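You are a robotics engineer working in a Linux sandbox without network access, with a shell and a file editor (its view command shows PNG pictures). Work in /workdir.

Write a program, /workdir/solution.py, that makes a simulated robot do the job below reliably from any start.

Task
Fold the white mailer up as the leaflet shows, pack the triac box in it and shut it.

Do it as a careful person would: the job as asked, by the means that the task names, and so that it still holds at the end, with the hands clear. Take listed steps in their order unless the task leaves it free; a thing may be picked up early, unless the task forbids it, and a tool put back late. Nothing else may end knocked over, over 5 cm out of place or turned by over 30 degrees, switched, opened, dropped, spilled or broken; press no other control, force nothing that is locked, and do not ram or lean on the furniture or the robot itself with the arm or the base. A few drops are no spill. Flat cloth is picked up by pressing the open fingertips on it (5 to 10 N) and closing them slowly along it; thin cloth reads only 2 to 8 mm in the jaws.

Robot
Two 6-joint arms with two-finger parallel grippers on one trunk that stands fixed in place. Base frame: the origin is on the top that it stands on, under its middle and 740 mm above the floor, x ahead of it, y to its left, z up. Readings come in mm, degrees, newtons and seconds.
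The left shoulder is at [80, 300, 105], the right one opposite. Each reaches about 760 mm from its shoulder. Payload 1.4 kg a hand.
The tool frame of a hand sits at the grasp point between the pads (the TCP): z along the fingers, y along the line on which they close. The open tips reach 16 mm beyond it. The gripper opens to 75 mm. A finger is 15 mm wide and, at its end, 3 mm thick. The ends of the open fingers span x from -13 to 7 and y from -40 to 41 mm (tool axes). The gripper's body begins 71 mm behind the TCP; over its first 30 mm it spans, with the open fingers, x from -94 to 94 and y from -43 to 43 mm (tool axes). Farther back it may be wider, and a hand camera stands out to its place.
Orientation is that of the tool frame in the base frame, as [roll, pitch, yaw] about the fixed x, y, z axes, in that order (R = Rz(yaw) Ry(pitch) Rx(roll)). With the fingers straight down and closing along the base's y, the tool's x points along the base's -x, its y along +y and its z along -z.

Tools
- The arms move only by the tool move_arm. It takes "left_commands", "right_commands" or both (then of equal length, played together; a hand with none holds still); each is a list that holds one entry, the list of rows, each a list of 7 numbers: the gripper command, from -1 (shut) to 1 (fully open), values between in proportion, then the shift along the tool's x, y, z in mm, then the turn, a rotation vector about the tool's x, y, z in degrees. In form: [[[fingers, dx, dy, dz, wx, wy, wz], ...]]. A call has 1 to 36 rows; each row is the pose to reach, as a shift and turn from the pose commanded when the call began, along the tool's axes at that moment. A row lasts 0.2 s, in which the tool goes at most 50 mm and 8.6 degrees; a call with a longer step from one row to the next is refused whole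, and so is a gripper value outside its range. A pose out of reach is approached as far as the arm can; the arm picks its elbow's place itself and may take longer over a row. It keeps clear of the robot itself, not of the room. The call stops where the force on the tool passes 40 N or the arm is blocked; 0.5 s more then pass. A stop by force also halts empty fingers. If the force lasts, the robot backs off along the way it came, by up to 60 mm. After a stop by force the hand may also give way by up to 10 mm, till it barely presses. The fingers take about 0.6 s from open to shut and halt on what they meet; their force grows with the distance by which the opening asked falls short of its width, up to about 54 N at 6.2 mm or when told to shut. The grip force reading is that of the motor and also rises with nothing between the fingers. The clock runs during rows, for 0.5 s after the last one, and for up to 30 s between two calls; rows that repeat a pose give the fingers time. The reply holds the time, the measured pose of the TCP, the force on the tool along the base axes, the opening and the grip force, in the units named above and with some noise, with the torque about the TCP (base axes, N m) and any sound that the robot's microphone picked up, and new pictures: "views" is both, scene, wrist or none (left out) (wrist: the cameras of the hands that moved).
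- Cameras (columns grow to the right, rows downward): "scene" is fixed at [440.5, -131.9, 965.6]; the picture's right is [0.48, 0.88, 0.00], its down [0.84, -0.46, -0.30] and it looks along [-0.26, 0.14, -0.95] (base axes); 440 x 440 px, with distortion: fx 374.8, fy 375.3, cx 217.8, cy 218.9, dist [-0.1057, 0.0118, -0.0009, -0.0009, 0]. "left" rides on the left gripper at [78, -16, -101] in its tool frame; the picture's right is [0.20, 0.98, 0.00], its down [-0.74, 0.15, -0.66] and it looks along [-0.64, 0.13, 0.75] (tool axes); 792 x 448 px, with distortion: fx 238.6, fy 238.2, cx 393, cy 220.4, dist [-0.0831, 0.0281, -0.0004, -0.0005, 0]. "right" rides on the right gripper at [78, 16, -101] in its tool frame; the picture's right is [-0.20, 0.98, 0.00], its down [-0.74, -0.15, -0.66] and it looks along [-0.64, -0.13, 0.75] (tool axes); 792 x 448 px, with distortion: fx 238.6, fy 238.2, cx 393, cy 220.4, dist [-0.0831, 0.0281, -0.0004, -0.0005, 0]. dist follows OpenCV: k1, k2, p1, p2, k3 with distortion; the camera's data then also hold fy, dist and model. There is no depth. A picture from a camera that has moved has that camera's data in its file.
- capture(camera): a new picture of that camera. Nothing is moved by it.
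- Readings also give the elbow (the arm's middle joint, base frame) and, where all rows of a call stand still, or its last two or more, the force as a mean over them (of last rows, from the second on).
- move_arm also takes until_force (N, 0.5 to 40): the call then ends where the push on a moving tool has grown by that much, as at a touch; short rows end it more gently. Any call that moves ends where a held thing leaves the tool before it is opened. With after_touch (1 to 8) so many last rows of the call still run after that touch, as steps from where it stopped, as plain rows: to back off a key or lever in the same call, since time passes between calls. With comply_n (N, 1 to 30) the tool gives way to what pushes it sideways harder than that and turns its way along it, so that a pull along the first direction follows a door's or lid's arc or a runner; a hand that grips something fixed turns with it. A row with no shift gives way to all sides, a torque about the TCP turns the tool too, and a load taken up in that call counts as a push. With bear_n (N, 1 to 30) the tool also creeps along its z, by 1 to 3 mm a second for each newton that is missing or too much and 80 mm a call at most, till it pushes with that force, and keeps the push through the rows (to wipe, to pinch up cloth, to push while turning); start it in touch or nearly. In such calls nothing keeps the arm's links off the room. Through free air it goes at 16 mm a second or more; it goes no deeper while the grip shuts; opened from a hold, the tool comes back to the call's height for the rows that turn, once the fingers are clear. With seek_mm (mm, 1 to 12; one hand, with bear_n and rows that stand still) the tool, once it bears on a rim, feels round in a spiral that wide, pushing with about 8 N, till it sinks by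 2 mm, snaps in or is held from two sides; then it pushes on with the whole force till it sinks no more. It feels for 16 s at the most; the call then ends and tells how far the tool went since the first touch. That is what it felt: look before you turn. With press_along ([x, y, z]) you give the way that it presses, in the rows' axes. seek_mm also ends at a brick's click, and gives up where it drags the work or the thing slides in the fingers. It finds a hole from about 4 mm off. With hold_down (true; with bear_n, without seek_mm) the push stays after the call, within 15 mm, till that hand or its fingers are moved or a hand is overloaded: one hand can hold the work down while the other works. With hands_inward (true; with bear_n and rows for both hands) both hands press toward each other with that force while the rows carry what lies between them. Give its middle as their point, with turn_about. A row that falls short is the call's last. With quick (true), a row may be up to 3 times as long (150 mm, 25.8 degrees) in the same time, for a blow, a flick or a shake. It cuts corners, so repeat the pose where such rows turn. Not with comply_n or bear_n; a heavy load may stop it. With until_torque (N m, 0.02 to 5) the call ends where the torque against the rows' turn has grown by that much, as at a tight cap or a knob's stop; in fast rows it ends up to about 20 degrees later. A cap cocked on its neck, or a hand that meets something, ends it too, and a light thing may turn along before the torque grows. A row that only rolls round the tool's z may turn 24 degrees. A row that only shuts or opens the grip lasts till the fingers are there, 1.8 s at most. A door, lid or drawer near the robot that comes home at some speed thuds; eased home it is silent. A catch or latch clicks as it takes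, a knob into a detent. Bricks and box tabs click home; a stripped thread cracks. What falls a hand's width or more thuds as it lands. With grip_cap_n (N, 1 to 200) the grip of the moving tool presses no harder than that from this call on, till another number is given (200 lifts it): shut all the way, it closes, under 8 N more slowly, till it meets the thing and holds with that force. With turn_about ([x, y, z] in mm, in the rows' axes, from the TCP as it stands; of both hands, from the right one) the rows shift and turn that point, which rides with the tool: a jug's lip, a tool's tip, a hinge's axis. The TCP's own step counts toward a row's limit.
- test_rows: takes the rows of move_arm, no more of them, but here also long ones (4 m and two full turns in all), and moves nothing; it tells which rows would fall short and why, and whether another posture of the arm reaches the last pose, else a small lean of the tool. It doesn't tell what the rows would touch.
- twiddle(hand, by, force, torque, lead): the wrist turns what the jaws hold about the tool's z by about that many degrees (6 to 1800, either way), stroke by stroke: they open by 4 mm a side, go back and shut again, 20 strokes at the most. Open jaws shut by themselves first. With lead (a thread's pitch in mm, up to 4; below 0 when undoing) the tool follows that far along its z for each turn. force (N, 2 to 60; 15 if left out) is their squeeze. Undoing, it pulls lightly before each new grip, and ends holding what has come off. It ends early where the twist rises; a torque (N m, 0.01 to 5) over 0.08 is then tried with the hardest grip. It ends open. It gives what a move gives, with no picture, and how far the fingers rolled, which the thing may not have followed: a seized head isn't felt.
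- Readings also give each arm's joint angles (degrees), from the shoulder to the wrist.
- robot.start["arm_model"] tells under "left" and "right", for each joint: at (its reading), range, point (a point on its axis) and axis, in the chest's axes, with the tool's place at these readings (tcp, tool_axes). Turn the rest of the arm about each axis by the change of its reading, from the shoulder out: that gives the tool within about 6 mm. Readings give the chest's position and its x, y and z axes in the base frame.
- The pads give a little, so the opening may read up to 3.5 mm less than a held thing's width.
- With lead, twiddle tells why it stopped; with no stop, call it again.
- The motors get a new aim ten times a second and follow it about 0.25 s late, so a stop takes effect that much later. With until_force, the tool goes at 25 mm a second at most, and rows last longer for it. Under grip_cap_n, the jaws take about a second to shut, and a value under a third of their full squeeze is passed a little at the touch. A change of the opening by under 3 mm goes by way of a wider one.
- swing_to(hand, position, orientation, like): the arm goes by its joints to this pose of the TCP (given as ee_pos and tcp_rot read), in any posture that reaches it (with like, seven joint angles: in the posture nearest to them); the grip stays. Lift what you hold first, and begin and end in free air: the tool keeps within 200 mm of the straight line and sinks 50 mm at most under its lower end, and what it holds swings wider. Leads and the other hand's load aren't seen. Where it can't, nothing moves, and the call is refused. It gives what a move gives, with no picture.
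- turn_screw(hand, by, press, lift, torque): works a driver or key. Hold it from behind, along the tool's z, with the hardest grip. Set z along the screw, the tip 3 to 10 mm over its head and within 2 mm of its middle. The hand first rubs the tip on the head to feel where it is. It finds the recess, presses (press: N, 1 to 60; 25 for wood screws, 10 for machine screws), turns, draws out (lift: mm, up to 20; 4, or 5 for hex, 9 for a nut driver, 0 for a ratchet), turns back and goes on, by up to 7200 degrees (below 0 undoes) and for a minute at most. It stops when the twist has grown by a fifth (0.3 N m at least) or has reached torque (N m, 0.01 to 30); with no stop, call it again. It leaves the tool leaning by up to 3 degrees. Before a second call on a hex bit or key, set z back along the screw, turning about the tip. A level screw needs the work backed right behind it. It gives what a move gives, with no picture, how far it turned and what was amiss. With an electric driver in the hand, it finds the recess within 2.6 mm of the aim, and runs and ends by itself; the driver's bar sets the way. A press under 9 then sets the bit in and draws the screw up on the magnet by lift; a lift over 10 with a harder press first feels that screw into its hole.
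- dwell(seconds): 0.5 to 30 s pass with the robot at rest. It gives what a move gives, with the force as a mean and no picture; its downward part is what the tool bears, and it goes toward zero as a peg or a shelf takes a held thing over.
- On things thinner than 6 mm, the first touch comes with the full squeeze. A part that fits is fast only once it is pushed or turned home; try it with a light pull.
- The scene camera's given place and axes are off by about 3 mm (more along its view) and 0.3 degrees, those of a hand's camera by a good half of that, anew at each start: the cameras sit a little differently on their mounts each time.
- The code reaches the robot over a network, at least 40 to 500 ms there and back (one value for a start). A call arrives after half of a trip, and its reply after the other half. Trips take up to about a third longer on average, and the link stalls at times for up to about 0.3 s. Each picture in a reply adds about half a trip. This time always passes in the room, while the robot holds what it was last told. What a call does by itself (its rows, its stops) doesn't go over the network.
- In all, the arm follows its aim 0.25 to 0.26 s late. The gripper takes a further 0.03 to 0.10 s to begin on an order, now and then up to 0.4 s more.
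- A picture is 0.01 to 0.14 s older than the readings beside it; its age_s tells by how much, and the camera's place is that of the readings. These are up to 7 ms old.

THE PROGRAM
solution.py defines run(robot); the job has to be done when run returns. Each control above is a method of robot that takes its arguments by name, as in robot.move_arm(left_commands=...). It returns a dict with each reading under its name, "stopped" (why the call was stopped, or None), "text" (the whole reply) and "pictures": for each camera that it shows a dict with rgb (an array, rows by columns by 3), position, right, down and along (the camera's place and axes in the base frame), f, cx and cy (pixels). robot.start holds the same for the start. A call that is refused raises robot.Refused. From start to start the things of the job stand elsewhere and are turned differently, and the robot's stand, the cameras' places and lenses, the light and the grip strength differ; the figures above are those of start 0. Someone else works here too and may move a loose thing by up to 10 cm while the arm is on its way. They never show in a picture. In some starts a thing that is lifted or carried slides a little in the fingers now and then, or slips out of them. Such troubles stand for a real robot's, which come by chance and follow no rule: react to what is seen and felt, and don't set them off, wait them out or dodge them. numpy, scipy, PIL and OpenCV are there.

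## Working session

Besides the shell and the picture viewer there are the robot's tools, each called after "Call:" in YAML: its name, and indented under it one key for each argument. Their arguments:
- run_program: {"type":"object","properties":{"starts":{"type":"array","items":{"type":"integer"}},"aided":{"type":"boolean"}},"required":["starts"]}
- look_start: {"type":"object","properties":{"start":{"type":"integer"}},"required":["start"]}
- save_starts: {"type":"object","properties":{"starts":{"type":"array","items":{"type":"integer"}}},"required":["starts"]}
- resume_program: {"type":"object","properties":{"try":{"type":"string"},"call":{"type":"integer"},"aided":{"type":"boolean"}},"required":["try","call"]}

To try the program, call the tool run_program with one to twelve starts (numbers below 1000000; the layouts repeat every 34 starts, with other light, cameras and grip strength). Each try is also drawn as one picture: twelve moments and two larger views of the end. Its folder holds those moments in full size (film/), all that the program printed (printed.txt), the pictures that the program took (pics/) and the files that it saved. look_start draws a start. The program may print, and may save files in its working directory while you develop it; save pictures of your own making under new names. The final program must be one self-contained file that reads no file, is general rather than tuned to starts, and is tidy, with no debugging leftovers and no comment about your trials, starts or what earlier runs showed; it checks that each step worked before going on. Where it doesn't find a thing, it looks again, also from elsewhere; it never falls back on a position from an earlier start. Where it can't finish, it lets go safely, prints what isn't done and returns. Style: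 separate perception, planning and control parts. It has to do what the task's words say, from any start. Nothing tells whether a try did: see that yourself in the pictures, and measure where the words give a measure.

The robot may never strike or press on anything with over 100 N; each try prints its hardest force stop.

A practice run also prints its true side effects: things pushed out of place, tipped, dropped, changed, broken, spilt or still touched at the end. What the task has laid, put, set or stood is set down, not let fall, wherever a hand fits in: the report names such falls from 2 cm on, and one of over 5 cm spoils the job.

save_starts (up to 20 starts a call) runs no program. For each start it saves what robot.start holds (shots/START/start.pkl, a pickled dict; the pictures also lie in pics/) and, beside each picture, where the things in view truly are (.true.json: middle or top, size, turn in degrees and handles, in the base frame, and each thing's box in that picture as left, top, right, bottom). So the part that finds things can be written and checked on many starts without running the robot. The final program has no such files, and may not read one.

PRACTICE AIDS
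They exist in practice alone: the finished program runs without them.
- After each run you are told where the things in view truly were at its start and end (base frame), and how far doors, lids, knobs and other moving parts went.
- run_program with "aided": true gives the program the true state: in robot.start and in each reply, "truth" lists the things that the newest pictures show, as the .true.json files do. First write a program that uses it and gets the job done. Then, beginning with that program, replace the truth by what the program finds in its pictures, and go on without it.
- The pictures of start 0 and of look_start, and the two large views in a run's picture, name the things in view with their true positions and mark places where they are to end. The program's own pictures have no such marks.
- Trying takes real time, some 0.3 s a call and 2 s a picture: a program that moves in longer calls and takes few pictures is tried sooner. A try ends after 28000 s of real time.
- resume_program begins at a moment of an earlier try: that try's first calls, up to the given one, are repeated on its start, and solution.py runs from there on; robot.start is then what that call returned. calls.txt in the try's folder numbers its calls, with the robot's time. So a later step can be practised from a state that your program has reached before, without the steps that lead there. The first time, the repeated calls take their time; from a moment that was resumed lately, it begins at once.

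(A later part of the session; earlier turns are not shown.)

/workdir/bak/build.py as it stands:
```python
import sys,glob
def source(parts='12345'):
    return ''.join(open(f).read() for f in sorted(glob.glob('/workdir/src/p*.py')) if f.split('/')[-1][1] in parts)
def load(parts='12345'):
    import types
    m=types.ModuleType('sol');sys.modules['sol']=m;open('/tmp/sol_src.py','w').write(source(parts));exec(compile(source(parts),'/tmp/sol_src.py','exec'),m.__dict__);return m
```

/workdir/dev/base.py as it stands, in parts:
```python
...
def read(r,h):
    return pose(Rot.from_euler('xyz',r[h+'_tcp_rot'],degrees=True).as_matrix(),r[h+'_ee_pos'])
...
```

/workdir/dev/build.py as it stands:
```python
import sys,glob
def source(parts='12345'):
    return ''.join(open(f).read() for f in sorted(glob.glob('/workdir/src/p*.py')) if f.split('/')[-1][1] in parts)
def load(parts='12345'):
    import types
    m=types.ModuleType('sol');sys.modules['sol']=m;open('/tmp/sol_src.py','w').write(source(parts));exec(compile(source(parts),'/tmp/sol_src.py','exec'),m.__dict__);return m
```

```bash
cd /workdir; for s in 34 45 62 46; do ./o 54 start$s | tail -n +2 | cut -c1-400; done
```

```text
== 054_start34
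0#0  @207,-106,72 t0
1#20  edge 349.0
2#37  @293,22,-179 t0
3#54  L1 lw2 lbe-21 rbe-21 B91
4#95  NO#101 NO#101 NO#106 NO#106 F6 B122 L19 T-1 lbe-45 rbe-45 @289,24,172 t1 (#129 d10)
5#131  NO#133 B127 @272,77,166 t0 NO#133 NO#134 NO#134
Setback at 'fold the left ears in': the mailer is not where it should be
 !#140 right out of reach,  B116
The right hand could not be drawn back: out of reach, approached as far as the arm can: row 2 (row 2: joint 4 at its end (1 is at the shoulder); short by 7.0 mm and 1.0 degrees)
 (#144 d32) NO#150 B102 NO#150 NO#151 NO#153 NO#154 NO#156 NO#157 NO#159 NO#160 NO#164 NO#165 NO#168 NO#169 NO#171 NO#172
Setback at 'fold the left ears in': the mailer is not to be seen
 (#181 d15) !#186 right out of reach, 
Setback at 'fold the left ears in': it found no way there; nothing moved
Not done: fold the left ears in
end #193 12:40 err -30,9,-2,18,-3,-51 24,-4,-5,-34,5,26
== 054_start45
0#0  @182,118,106 t0
1#19  edge 299.0
2#26  NO#34 NO#34 NO#35 NO#37 NO#38 NO#40 NO#41 NO#43 NO#44 NO#47 rt1 NO#48 NO#50 rbe-16 NO#51 NO#53 F20 B0 L1 lo2 rfe5 ro11 rw-33 NO#54 @151,127,170 t21
Setback at 'slide the mailer to the table's edge': the mailer is not to be seen
 NO#63 NO#63 NO#64 NO#66 NO#67 NO#69 NO#70 NO#72 NO#73 NO#76 NO#77 NO#79 NO#80 NO#82 NO#83 @152,127,170 t21
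Setback at 'slide the mailer to the table's edge': the mailer is not to be seen
 NO#92 NO#92 NO#93 NO#95 NO#96 NO#98 NO#99 NO#101 NO#102 NO#105 NO#106 NO#108 NO#109 NO#111 NO#112 @152,127,170 t21
Setback at 'slide the mailer to the table's edge': the mailer is not to be seen
Not done: slide the mailer to the table's edge
end #119 12:37 err 19,-2,-5,-39,-10,-12 -13,11,-4,4,9,-83
== 054_start62
0#0  @115,99,91 t0
1#20  edge 295.0
2#27  @245,39,-177 t0
3#36  L1 lw2 B89 lbe-14 rbe-14
Setback at 'raise the back wall': the back stands at 127 degrees
Setback at 'raise the back wall': the back stands at 120 degrees
Setback at 'raise the back wall': the back stands at 115 degrees
Not done: raise the back wall
end #116 12:37 err 8,-2,-1,-5,22,-40 2,2,-4,1,9,0
== 054_start46
0#0  @182,-173,98 t0
1#20  edge 299.0
Setback at 'make room for the mailer': the triac box is not in the hand
2#55  @242,39,-178 t0
3#71  L1 lw2 B93 lbe-27 rbe-27
4#112  NO#116 B132 L3 @235,54,-172 t0 NO#116 NO#117 NO#117
Setback at 'raise the front wall': the mailer is not where it should be
 (#126 d54) L2 NO#135 B116 @195,120,-172 t0 NO#135 NO#136 NO#136
Setback at 'raise the front wall': the mailer is not where it should be
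 @190,132,-170 t0 NO#145 B93 NO#145 NO#146 NO#148 NO#149 NO#151 NO#152 NO#154 NO#155 NO#158 NO#159 NO#161 NO#162 NO#164 NO#165
Setback at 'raise the front wall': the mailer is not to be seen
Not done: raise the front wall
end #172 12:39 err 11,-2,-2,-23,17,19 -7,-3,-2,-3,7,-9
```

```bash
cd /workdir; for s in 62 46 34; do awk '/^3 /{p=1} /^5 /{p=0} p' runs/054_start$s/out.txt | grep -E '^ #|^[0-9]|Setb' | head -12; echo; done
```

```text
3 raise the back wall #36 12:34 
 #38 L ok 239/92/0 d6 e2,0,0 |
 #40 L ok 225/96/0 d3 e1,0,0 |
 #43 R ok 222/97/0 d0 e1,0,0 |
 #45 R ok 152/98/0 d1 e1,0,0 |
 #48 L ok 120/95/0 d3 e0,0,0 |
 #52 R ok 116/74/0 d4 e1,1,0 |
 #56 L ok 35/88/0 d3 e0,-2,0 |
 #76 L ok 118/97/0 d5 e-1,2,0 B+55 |
 #79 L ok 176/60/3 d2 e0,2,0 B+63 T-5 rbe+8 rw+7 |
 #82 L ok 73/55/0 d2 e-1,2,0 B+39 T-5 rbe+8 rw+7 |
 #84 L ok 116/76/0 d1 e-1,3,0 B+39 T-5 rbe+9 rw+7 |

3 raise the back wall #71 12:35 
 #73 L ok 243/93/0 d0 e6,-4,0 |
 #75 L ok 221/91/0 d1 e6,-3,0 |
 #78 R ok 174/75/0 d1 e6,-4,0 |
 #80 R ok 263/94/0 d2 e6,-4,0 |
 #83 L ok 121/95/0 d2 e5,-4,-1 |
 #87 R ok 67/43/0 d0 e6,-4,0 |
 #91 L ok 34/84/0 d3 e5,-5,-1 |
 #111 L ok 165/90/0 d3 e6,-3,0 lbe+13 rbe+11 |
4 raise the front wall #112 12:37 
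 #116 R NO 17/15/11 e13,-18,-6 B-39 lbe+13 rbe+11 | B132 L3 @235,54,-172 t0
 #116 R? NO 0/0/0 e13,-18,-6 B-39 lbe+13 rbe+11 |

3 raise the back wall #54 12:35 
 #56 L ok 253/94/0 d4 e4,11,2 |
 #58 L ok 206/96/0 d0 e4,11,2 |
 #61 R ok 199/85/0 d2 e3,11,2 |
 #63 R ok 193/93/1 d2 e4,11,2 |
 #66 L ok 122/96/0 d4 e3,11,2 |
 #70 R ok 84/56/0 d2 e4,11,2 |
 #74 L ok 35/84/0 d4 e3,8,2 |
 #94 L ok 101/100/0 d4 e4,11,2 lbe+8 |
4 raise the front wall #95 12:36 
 #97 L ok 212/88/0 d3 e4,11,2 lbe+8 |
 #101 R NO 20/17/11 e12,6,2 B-45 lbe+8 | B137 L4 @287,27,-180 t0
```

```bash
cd /workdir; export OMP_NUM_THREADS=1; cat > dev/calls.py <<'E'
import sys,re,glob
d=glob.glob('/workdir/runs/%03d_*%s'%(int(sys.argv[1]),sys.argv[2]))[0];a,b=int(sys.argv[3]),int(sys.argv[4]);prev={}
for t in ('\n'+open(d+'/replies.txt').read()).split('\n#')[1:]:
    n=int(t.split()[0]);s=' '.join(t.split()[:3])
    for h in ('left','right'):
        m=re.search(h+r'_joint angles: (.*)',t)
        if m:
            j=[round(x) for x in eval(m[1])];del j[2]
            if max(abs(x-y) for x,y in zip(j,prev.get(h,[999]*6)))>1:
                s+=' %s %s q%s F%s'%(h[0].upper(),[round(x) for x in eval(re.search(h+r'_ee_pos: (.*)',t)[1])],j,[round(x) for x in eval(re.search(h+r'_force: (.*)',t)[1])])
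            prev[h]=j
    if a<=n<=b: print(s.replace(', ',','))
E
python dev/calls.py 54 start34 90 102; python dev/calls.py 54 start46 108 117;  python dev/calls.py 54 start54 90 104; python dev/rp.py 54 start62 "[76,79,82,84]"
```

```text
90 3 dwell
91 3 move_arm R [300,-61,38] q[19,14,130,11,37,32] F[0,0,1]
92 3 move_arm R [296,-181,80] q[-2,11,118,58,39,-5] F[0,1,-1]
93 3 move_arm L [211,39,182] q[31,0,109,74,47,92] F[0,0,-1]
94 3 capture
95 3 move_arm L [342,270,150] q[5,1,97,70,91,7] F[-1,0,1]
96 4 move_arm L [375,151,134] q[12,-12,126,33,47,-96] F[0,0,0]
97 4 capture
98 4 move_arm L [360,178,88] q[2,16,104,56,50,7] F[-1,-1,0]
99 4 move_arm R [411,-107,228] q[30,6,80,57,99,22] F[1,0,-1]
100 4 move_arm R [295,28,78] q[58,25,84,60,112,53] F[0,-2,0]
101 4 capture
102 4 capture
108 3 move_arm R [246,-39,46] q[27,4,143,-1,40,43] F[2,1,1]
109 3 move_arm R [248,-164,82] q[2,-1,131,52,39,1] F[-2,1,-2]
110 3 move_arm L [317,94,203] q[49,-9,100,59,96,-65] F[0,1,-1]
111 3 capture
112 3 move_arm L [328,292,146] q[1,2,97,73,89,0] F[0,0,0]
113 4 move_arm L [308,199,88] q[-2,8,115,59,48,-1] F[0,1,0]
114 4 move_arm R [358,-48,212] q[42,0,92,56,108,75] F[0,-1,0]
115 4 move_arm R [234,57,81] q[68,22,88,60,113,65] F[1,-1,1]
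116 4 capture
117 4 capture
90 3 dwell
91 3 move_arm R [289,-29,51] q[25,11,134,-1,38,39] F[1,0,1]
92 3 move_arm R [291,-154,82] q[3,5,124,46,38,2] F[-1,0,0]
93 3 move_arm L [276,114,232] q[16,-14,104,74,61,96] F[0,0,0]
94 3 capture
95 3 move_arm L [135,68,157] q[68,-13,109,67,80,-15] F[0,1,0]
96 3 move_arm L [130,64,155] q[71,-13,109,66,81,-21] F[0,0,1]
97 3 capture
98 3 move_arm L [335,286,147] q[1,1,98,71,88,4] F[0,0,0]
99 4 move_arm L [377,170,129] q[7,-12,126,35,44,-98] F[-1,0,0]
100 4 capture
101 4 move_arm L [354,208,88] q[-4,16,104,61,48,0] F[-1,-1,-1]
102 4 move_arm R [415,-76,250] q[33,5,79,52,98,23] F[-1,0,1]
103 4 move_arm R [415,101,192] q[45,28,65,42,87,32] F[-2,0,-1]
104 4 move_arm R [275,76,82] q[64,27,81,57,111,58] F[0,-1,0]
```

View /workdir/v/o.png

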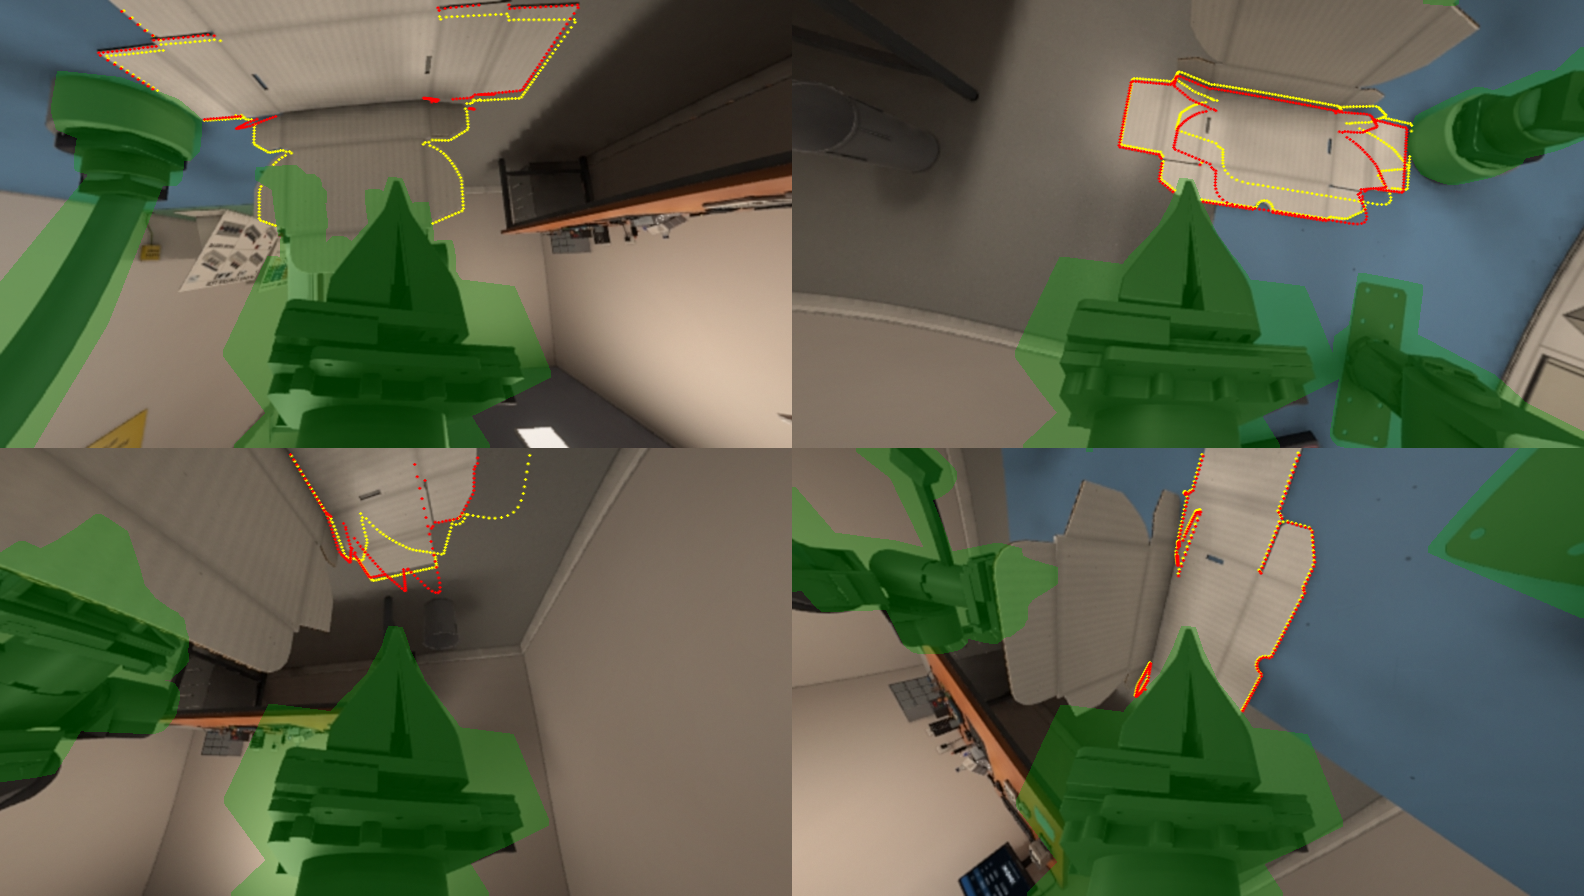

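```bash
cd /workdir; ls; wc -l src/*.py; ls dev; cat mk; ls tries | tail -30
```

```text
bak
dev
mk
o
pics
runs
shots
solution.py
src
start0
v
  287 src/p1_geometry.py
  488 src/p2_perception.py
  427 src/p3_planning.py
  127 src/p4_control.py
  695 src/p5_job.py
 2024 total
__pycache__
base.py
build.py
cal_008_start0_left.pkl
cal_008_start0_right.pkl
cal_008_start33_left.pkl
cal_008_start33_right.pkl
calib1.py
calib2.py
calls.py
dry.py
dry2.py
ed.py
env.py
env_S.pkl
geo.py
harness.py
hist.py
key.py
kin.py
lay.py
model.py
mosaic.py
mot.py
portrait.py
rect.py
rig.py
rp.py
show.py
snaps.py
sol_lid_aided.py
st0.py
st1.py
st2.py
st3.py
st4.py
st5.py
t_lean.py
t_room.py
t_scene.py
t_side.py
t_track.py
t_triac.py
t_wall.py
track.py
#!/usr/bin/env python
"""mk final | mk key=value ...   builds solution.py"""
import sys; sys.path.insert(0,'/workdir/dev'); import build
if sys.argv[1:]==['final']: open('/workdir/solution.py','w').write(build.source())
else:
    open('/workdir/solution.py','w').write(build.source()+'''

def run(robot):
    import sys; sys.path.insert(0,'/workdir/dev'); import harness
    class S:
        def __getattr__(s,k): return globals()[k]
        def __setattr__(s,k,v): globals()[k]=v
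    harness.run(S(),robot,%s)
'''%','.join(sys.argv[1:]))
compile(open('/workdir/solution.py').read(),'s','exec')ls: cannot access 'tries': No such file or directory
```

```bash
cd /workdir; cat src/p1_geometry.py
```

```text
"""Fold the white mailer up, pack the triac box in it and shut it.

The parts are geometry, perception, planning, control and the job itself.
Lengths are in mm, angles in degrees and forces in N.
"""
import re
from collections import namedtuple
from contextlib import suppress
from functools import lru_cache

import cv2
import numpy as np
from scipy.ndimage import gaussian_filter1d, maximum_filter1d
from scipy.sparse.csgraph import dijkstra
from scipy.spatial.transform import Rotation

# ======================================================================================
# Geometry: poses, the robot's shape and the mailer's pattern
# ======================================================================================

LEFT, RIGHT = -1, 1
SIDES = (LEFT, RIGHT)
HAND = {LEFT: "left", RIGHT: "right"}
X, Y, Z = np.eye(3)


def unit(vector):
    return np.asarray(vector, float) / np.linalg.norm(vector)


def cos_sin(angle):
    return np.cos(np.radians(angle)), np.sin(np.radians(angle))


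def wrapped(angle):
    return (angle + 180) % 360 - 180


def turned(vector):
    """The rotation matrix of a rotation vector."""
    return cv2.Rodrigues(np.radians(np.asarray(vector, float)))[0]


def pose(rotation, place):
    result = np.eye(4)
    result[:3, :3], result[:3, 3] = rotation, place
    return result


def invert(frame):
    return pose(frame[:3, :3].T, -frame[:3, :3].T @ frame[:3, 3])


def apply(frame, points):
    return np.asarray(points, float) @ frame[:3, :3].T + frame[:3, 3]


def about(axis, point, angle):
    rotation = turned(np.asarray(axis) * angle)
    return pose(rotation, point - rotation @ point)


def on_table(x, y, yaw):
    return pose(turned(Z * yaw), (x, y, 0))


def turn_between(start, end):
    return Rotation.from_matrix(start[:3, :3].T @ end[:3, :3]).as_rotvec(degrees=True)


def blend(start, end, share):
    rotation = start[:3, :3] @ turned(share * turn_between(start, end))
    return pose(rotation, start[:3, 3] + share * (end[:3, 3] - start[:3, 3]))


def block(xs, ys, zs):
    return np.array([(x, y, z) for x in xs for y in ys for z in zs], float)


def cylinder(start, end, radius):
    along = unit(np.subtract(end, start))
    across = radius * unit(np.cross(along, (0.3, 0.5, 0.8)))
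    ring = np.array([turned(along * angle) @ across for angle in range(0, 360, 45)])
    return np.r_[ring + start, ring + end]


def filled(corners):
    """The corners of a convex part, and points on the lines between them."""
    first, second = np.triu_indices(len(corners), 1)
    return np.linspace(corners[first], corners[second], 5).reshape(-1, 3)


def inside(polygon, points):
    (x0, y0), (x1, y1) = polygon.T, np.roll(polygon, -1, 0).T
    x, y = points[:, :1], points[:, 1:2]
    crosses = ((y0 > y) != (y1 > y)) & (x < x0 + (x1 - x0) * (y - y0) / (y1 - y0 + 1e-9))
    return crosses.sum(1) % 2 == 1


# ---- The arms -------------------------------------------------------------------------

JOINT_POINTS = np.array([(60, 0, 64), (80, 0, 105), (80, 0, 369),
                         (325, 0, 429), (399, 0, 429), (434, 0, 429)], float)
JOINT_REST = np.array([0, 0, 90, 0, 90, 0.0])
JOINT_LOW = np.array([-148, -88, 2, -88, 2, -118.0])
JOINT_HIGH = np.array([173, 118, 175, 88, 178, 118.0])
SERVO_GIVE = np.degrees(1 / np.array([80, 80, 80, 10, 10, 10.0]))  # degrees per N m, shown by the readings
GEAR_GIVE = np.array([0.06, 0.06, 0.06, 1, 1, 1])                  # degrees per N m, not shown by them
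HAND_WEIGHT = 11.0
HAND_CENTRE = np.array([-30, 0, -110.0])
TIP = np.array([0, 0, 16.0])
HAND_CAMERA = {side: pose(turned(11.6 * side * Z) @ turned(-41 * Y) @ turned(90 * Z), (78, 16 * side, -101))
               for side in SIDES}
FULLY_OPEN = 75.0
FINGER_SECTIONS = ((16, -7, 2.3), (-5, -25, 6), (-25, -42, 11.5), (-36, -58, 17), (-45, -93, 22), (-54, -93, 25))
POST = (((0, 0, 0), (0, 0, 35), 52), ((0, 0, 35), (0, 0, 75), 38), ((0, 0, 75), (-170, 0, 700), 22))
BASE_PLATE = block((25, 95), (200, 400), (0, 12))
BASE_ZONE = ((15, 190, 0), (100, 410, 55))  # the robot keeps its hand out of this space round the arm's foot

HAND_BOXES = (((-45, -45, -45), (7, 45, 16)), ((-94, -45, -300), (10, 45, -45)), ((10, -45, -150), (120, 45, -75)))

Posture = namedtuple("Posture", "tool points axes motor")
Obstacle = namedtuple("Obstacle", "frame low high")


def posture(side, joints):
    """The tool's pose, a point and the axis of each joint, and the far end of the wrist's motor."""
    shift = -300 * side * Y
    frame, points, axes = np.eye(4), [], []
    for point, axis, angle in zip(JOINT_POINTS + shift, (side * Z, Y, Y, Y, -side * Z, side * X),
                                  joints - JOINT_REST):
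        points.append(apply(frame, point))
        axes.append(frame[:3, :3] @ axis)
        frame = frame @ about(axis, point, angle)
    tool = frame @ pose(turned(90 * Y), shift + (565.3, 0, 385))
    return Posture(tool, np.array(points), np.array(axes), points[4] - 100 * side * axes[4])


def joints_for(side, tool):
    """The joint angles that give the tool this pose, with the elbow up."""
    wrist = apply(tool, (-44, 0, -166.3)) - (60, -300 * side, 105)
    yaw = np.degrees(np.arctan2(wrist[1], wrist[0]))
    local = turned(-yaw * Z) @ tool[:3, :3]
    swing = np.degrees(np.arcsin(np.clip(local[1, 2], -1, 1)))
    pitch = (np.degrees(np.arctan2(-local[2, 2], local[0, 2])) + 90) % 360 - 90
    jaws = (turned(pitch * Y) @ turned(swing * Z)).T @ local[:, 1]
    out = np.hypot(*wrist[:2]) - 20 - 74 * cos_sin(pitch)[0]
    up = wrist[2] + 74 * cos_sin(pitch)[1]
    upper, fore = 264, np.hypot(245, 60)
    bend = np.arccos(np.clip((out ** 2 + up ** 2 - upper ** 2 - fore ** 2) / (2 * upper * fore), -1, 1))
    shoulder = np.degrees(np.arctan2(out, up) - np.arctan2(fore * np.sin(bend), upper + fore * np.cos(bend)))
    elbow = np.degrees(bend + np.arctan2(60, 245))
    return np.array([side * yaw, shoulder, elbow, pitch + 90 - shoulder - elbow, 90 - side * swing,
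                     side * np.degrees(np.arctan2(jaws[2], jaws[1]))])


def joint_torques(arm, point, force):
    """What a force at a point of the tool makes of torque at the joints, in N m."""
    return np.cross(arm.axes, apply(arm.tool, point) - arm.points) @ force / 1000


def sag(side, joints):
    """How far the gears give under the weight of the hand."""
    return GEAR_GIVE * joint_torques(posture(side, joints), HAND_CENTRE, -HAND_WEIGHT * Z)


def hand_parts(side, width):
    """Convex parts of the fingers and the gripper's body, then of the camera, in the tool's axes."""
    fingers = [np.concatenate([block((back, 6.5), (sign * width / 2, sign * (width / 2 + thick)), (z,))
                               for z, back, thick in pair])
               for sign in SIDES for pair in zip(FINGER_SECTIONS, FINGER_SECTIONS[1:])]
    body = [block((-94, 10), (-43, 43), (-51, -80)), cylinder((-44, 0, -80), (-44, 0, -195), 35)]
    camera = [cylinder((74, 16 * side, -97), (98, 21 * side, -125), 22),
              cylinder((-15, 0, -125), (90, 16 * side, -122), 8)]
    return fingers + body, camera


def hand_points(side):
    """Points all over the hand, its fingers shut and half open."""
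    points = np.concatenate([filled(part) for width in (0, 45) for part in sum(hand_parts(side, width), [])])
    return points[np.unique(np.round(points / 22), axis=0, return_index=True)[1]]


HAND_POINTS = {side: hand_points(side) for side in SIDES}


def arm_links(arm):
    """The links as (start, end, radius), from the table to the wrist's motor."""
    points = [arm.points[0] * (1, 1, 0), *arm.points[1:5], arm.motor]
    return list(zip(points, points[1:], (48, 42, 40, 36, 32)))


def outer_points(side, arm):
    """Points all over the hand and the wrist."""
    rings = 32 * np.array([arm.axes[3], np.cross(arm.axes[3], arm.axes[4])])
    wrist = np.linspace(arm.points[4], arm.motor, 3)[1:, None] + np.r_[rings, -rings]
    return np.r_[apply(arm.tool, HAND_POINTS[side]), wrist.reshape(-1, 3)]


# ---- The mailer -----------------------------------------------------------------------
# Its frame lies under the middle of its floor, with x along the length and y toward the lid.

CARD = 3.0
HALF_LENGTH, HALF_WIDTH, WALL_HEIGHT = 88.1, 51.5, 51.0
EAR_HINGE, WING_HINGE, LID_HINGE, FLAP_HINGE = 85.0, 76.7, 99.6, 199.0
SLOT = 81.75
LOCKED_SIDE = (89.5, 82, 98)  # outer wall, wall top and inner wall with the tab in its slot
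TRIAC_SIZE = (100.0, 52.0, 28.0)

Panel = namedtuple("Panel", "parent hinge axis outline")


def panel(parent, hinge, axis, outline):
    return Panel(parent, np.array([*hinge, CARD / 2]), np.asarray(axis, float), np.array(outline, float))


def both_halves(points):
    return points + [(-x, y) for x, y in reversed(points)]


EAR = np.array([(85, 54.5), (129.5, 54.5), (132.5, 57.5), (132.5, 81.5), (108, 96.6), (85, 97.2)])
MIDDLE_PANELS = {
    "floor": panel(None, (0, 0), X, both_halves([(HALF_LENGTH, -HALF_WIDTH), (HALF_LENGTH, HALF_WIDTH)])),
    "front": panel("floor", (0, -HALF_WIDTH), -X,
                   both_halves([(3.4, -89.5), (8.9, -93.5), (11, -100), (85, -100), (85, -HALF_WIDTH)])),
    "back": panel("floor", (0, HALF_WIDTH), X, both_halves([(85, HALF_WIDTH), (85, LID_HINGE)])),
    "lid": panel("back", (0, LID_HINGE), X, both_halves([(WING_HINGE, LID_HINGE), (WING_HINGE, FLAP_HINGE)])),
    "flap": panel("lid", (0, FLAP_HINGE), X,
                  both_halves([(72.5, FLAP_HINGE), (72.5, 223), (70, 232), (64, 239), (55, 241.5)])),
}
SIDE_PANELS = {
    "front ear": panel("front", (EAR_HINGE, 0), -Y, EAR * (1, -1)),
    "back ear": panel("back", (EAR_HINGE, 0), -Y, EAR),
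    "outer wall": panel("floor", (HALF_LENGTH, 0), -Y,
                        [(HALF_LENGTH, -52.8), (136.2, -52.8), (136.2, 52.8), (HALF_LENGTH, 52.8)]),
    "wall top": panel("outer wall", (136.2, 0), -Y, [(136.2, -48), (143.2, -48), (143.2, 48), (136.2, 48)]),
    "inner wall": panel("wall top", (143.2, 0), -Y, [(143.2, -48), (189.5, -45.5), (189.5, 45.5), (143.2, 48)]),
    "wing": panel("lid", (WING_HINGE, 0), -Y,
                  [(WING_HINGE, 102.5), (82, 103), (90, 106.7), (97.5, 112.6), (104.3, 120.5), (110.3, 130.3),
                   (116.3, 144), (116.3, 178.5), (WING_HINGE, 193.3)]),
}
RIGHT_HALF = {**MIDDLE_PANELS, **SIDE_PANELS}


def own(side, name):
    """The full name of a panel on this side."""
    return f"{HAND[side]} {name}" if name in SIDE_PANELS else name


PANELS = {own(side, name): Panel(own(side, p.parent), p.hinge * (side, 1, 1), p.axis * (1, side, 1),
                                 p.outline * (side, 1))
          for side in SIDES for name, p in RIGHT_HALF.items()}
NAMES = list(PANELS)
HINGES = NAMES[1:]


def panel_poses(angles, panels=PANELS):
    """The pose of each panel in the mailer's frame, for the given angles of its hinges."""
    poses = {}
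    for name, p in panels.items():
        poses[name] = poses[p.parent] @ about(p.axis, p.hinge, angles.get(name, 0)) if p.parent else np.eye(4)
    return poses


def rides_on(name, hinge):
    return name is not None and (name == hinge or rides_on(PANELS[name].parent, hinge))


def rim_samples(spacing=4):
    """Points round all panels: (panel's number, point, direction, outward normal, whether the card is cut)."""
    samples = []
    for number, p in enumerate(PANELS.values()):
        for start, end in zip(p.outline, np.roll(p.outline, -1, 0)):
            count = max(1, round(np.linalg.norm(end - start) / spacing))
            points = start + np.outer((np.arange(count) + 0.5) / count, end - start)
            along = unit(end - start)
            outward = np.array([along[1], -along[0]])
            if inside(p.outline, points + 0.2 * outward).all():
                outward = -outward
            joined = np.any([inside(other.outline, points + 0.3 * outward) for other in PANELS.values()], 0)
            samples += [(number, (*point, 0), (*along, 0), (*outward, 0), not hinge)
                        for point, hinge in zip(points, joined)]
    return [np.array(column) for column in zip(*samples)]


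RIM = rim_samples()
RIDES = np.array([[rides_on(name, hinge) for hinge in HINGES] for name in NAMES])
```

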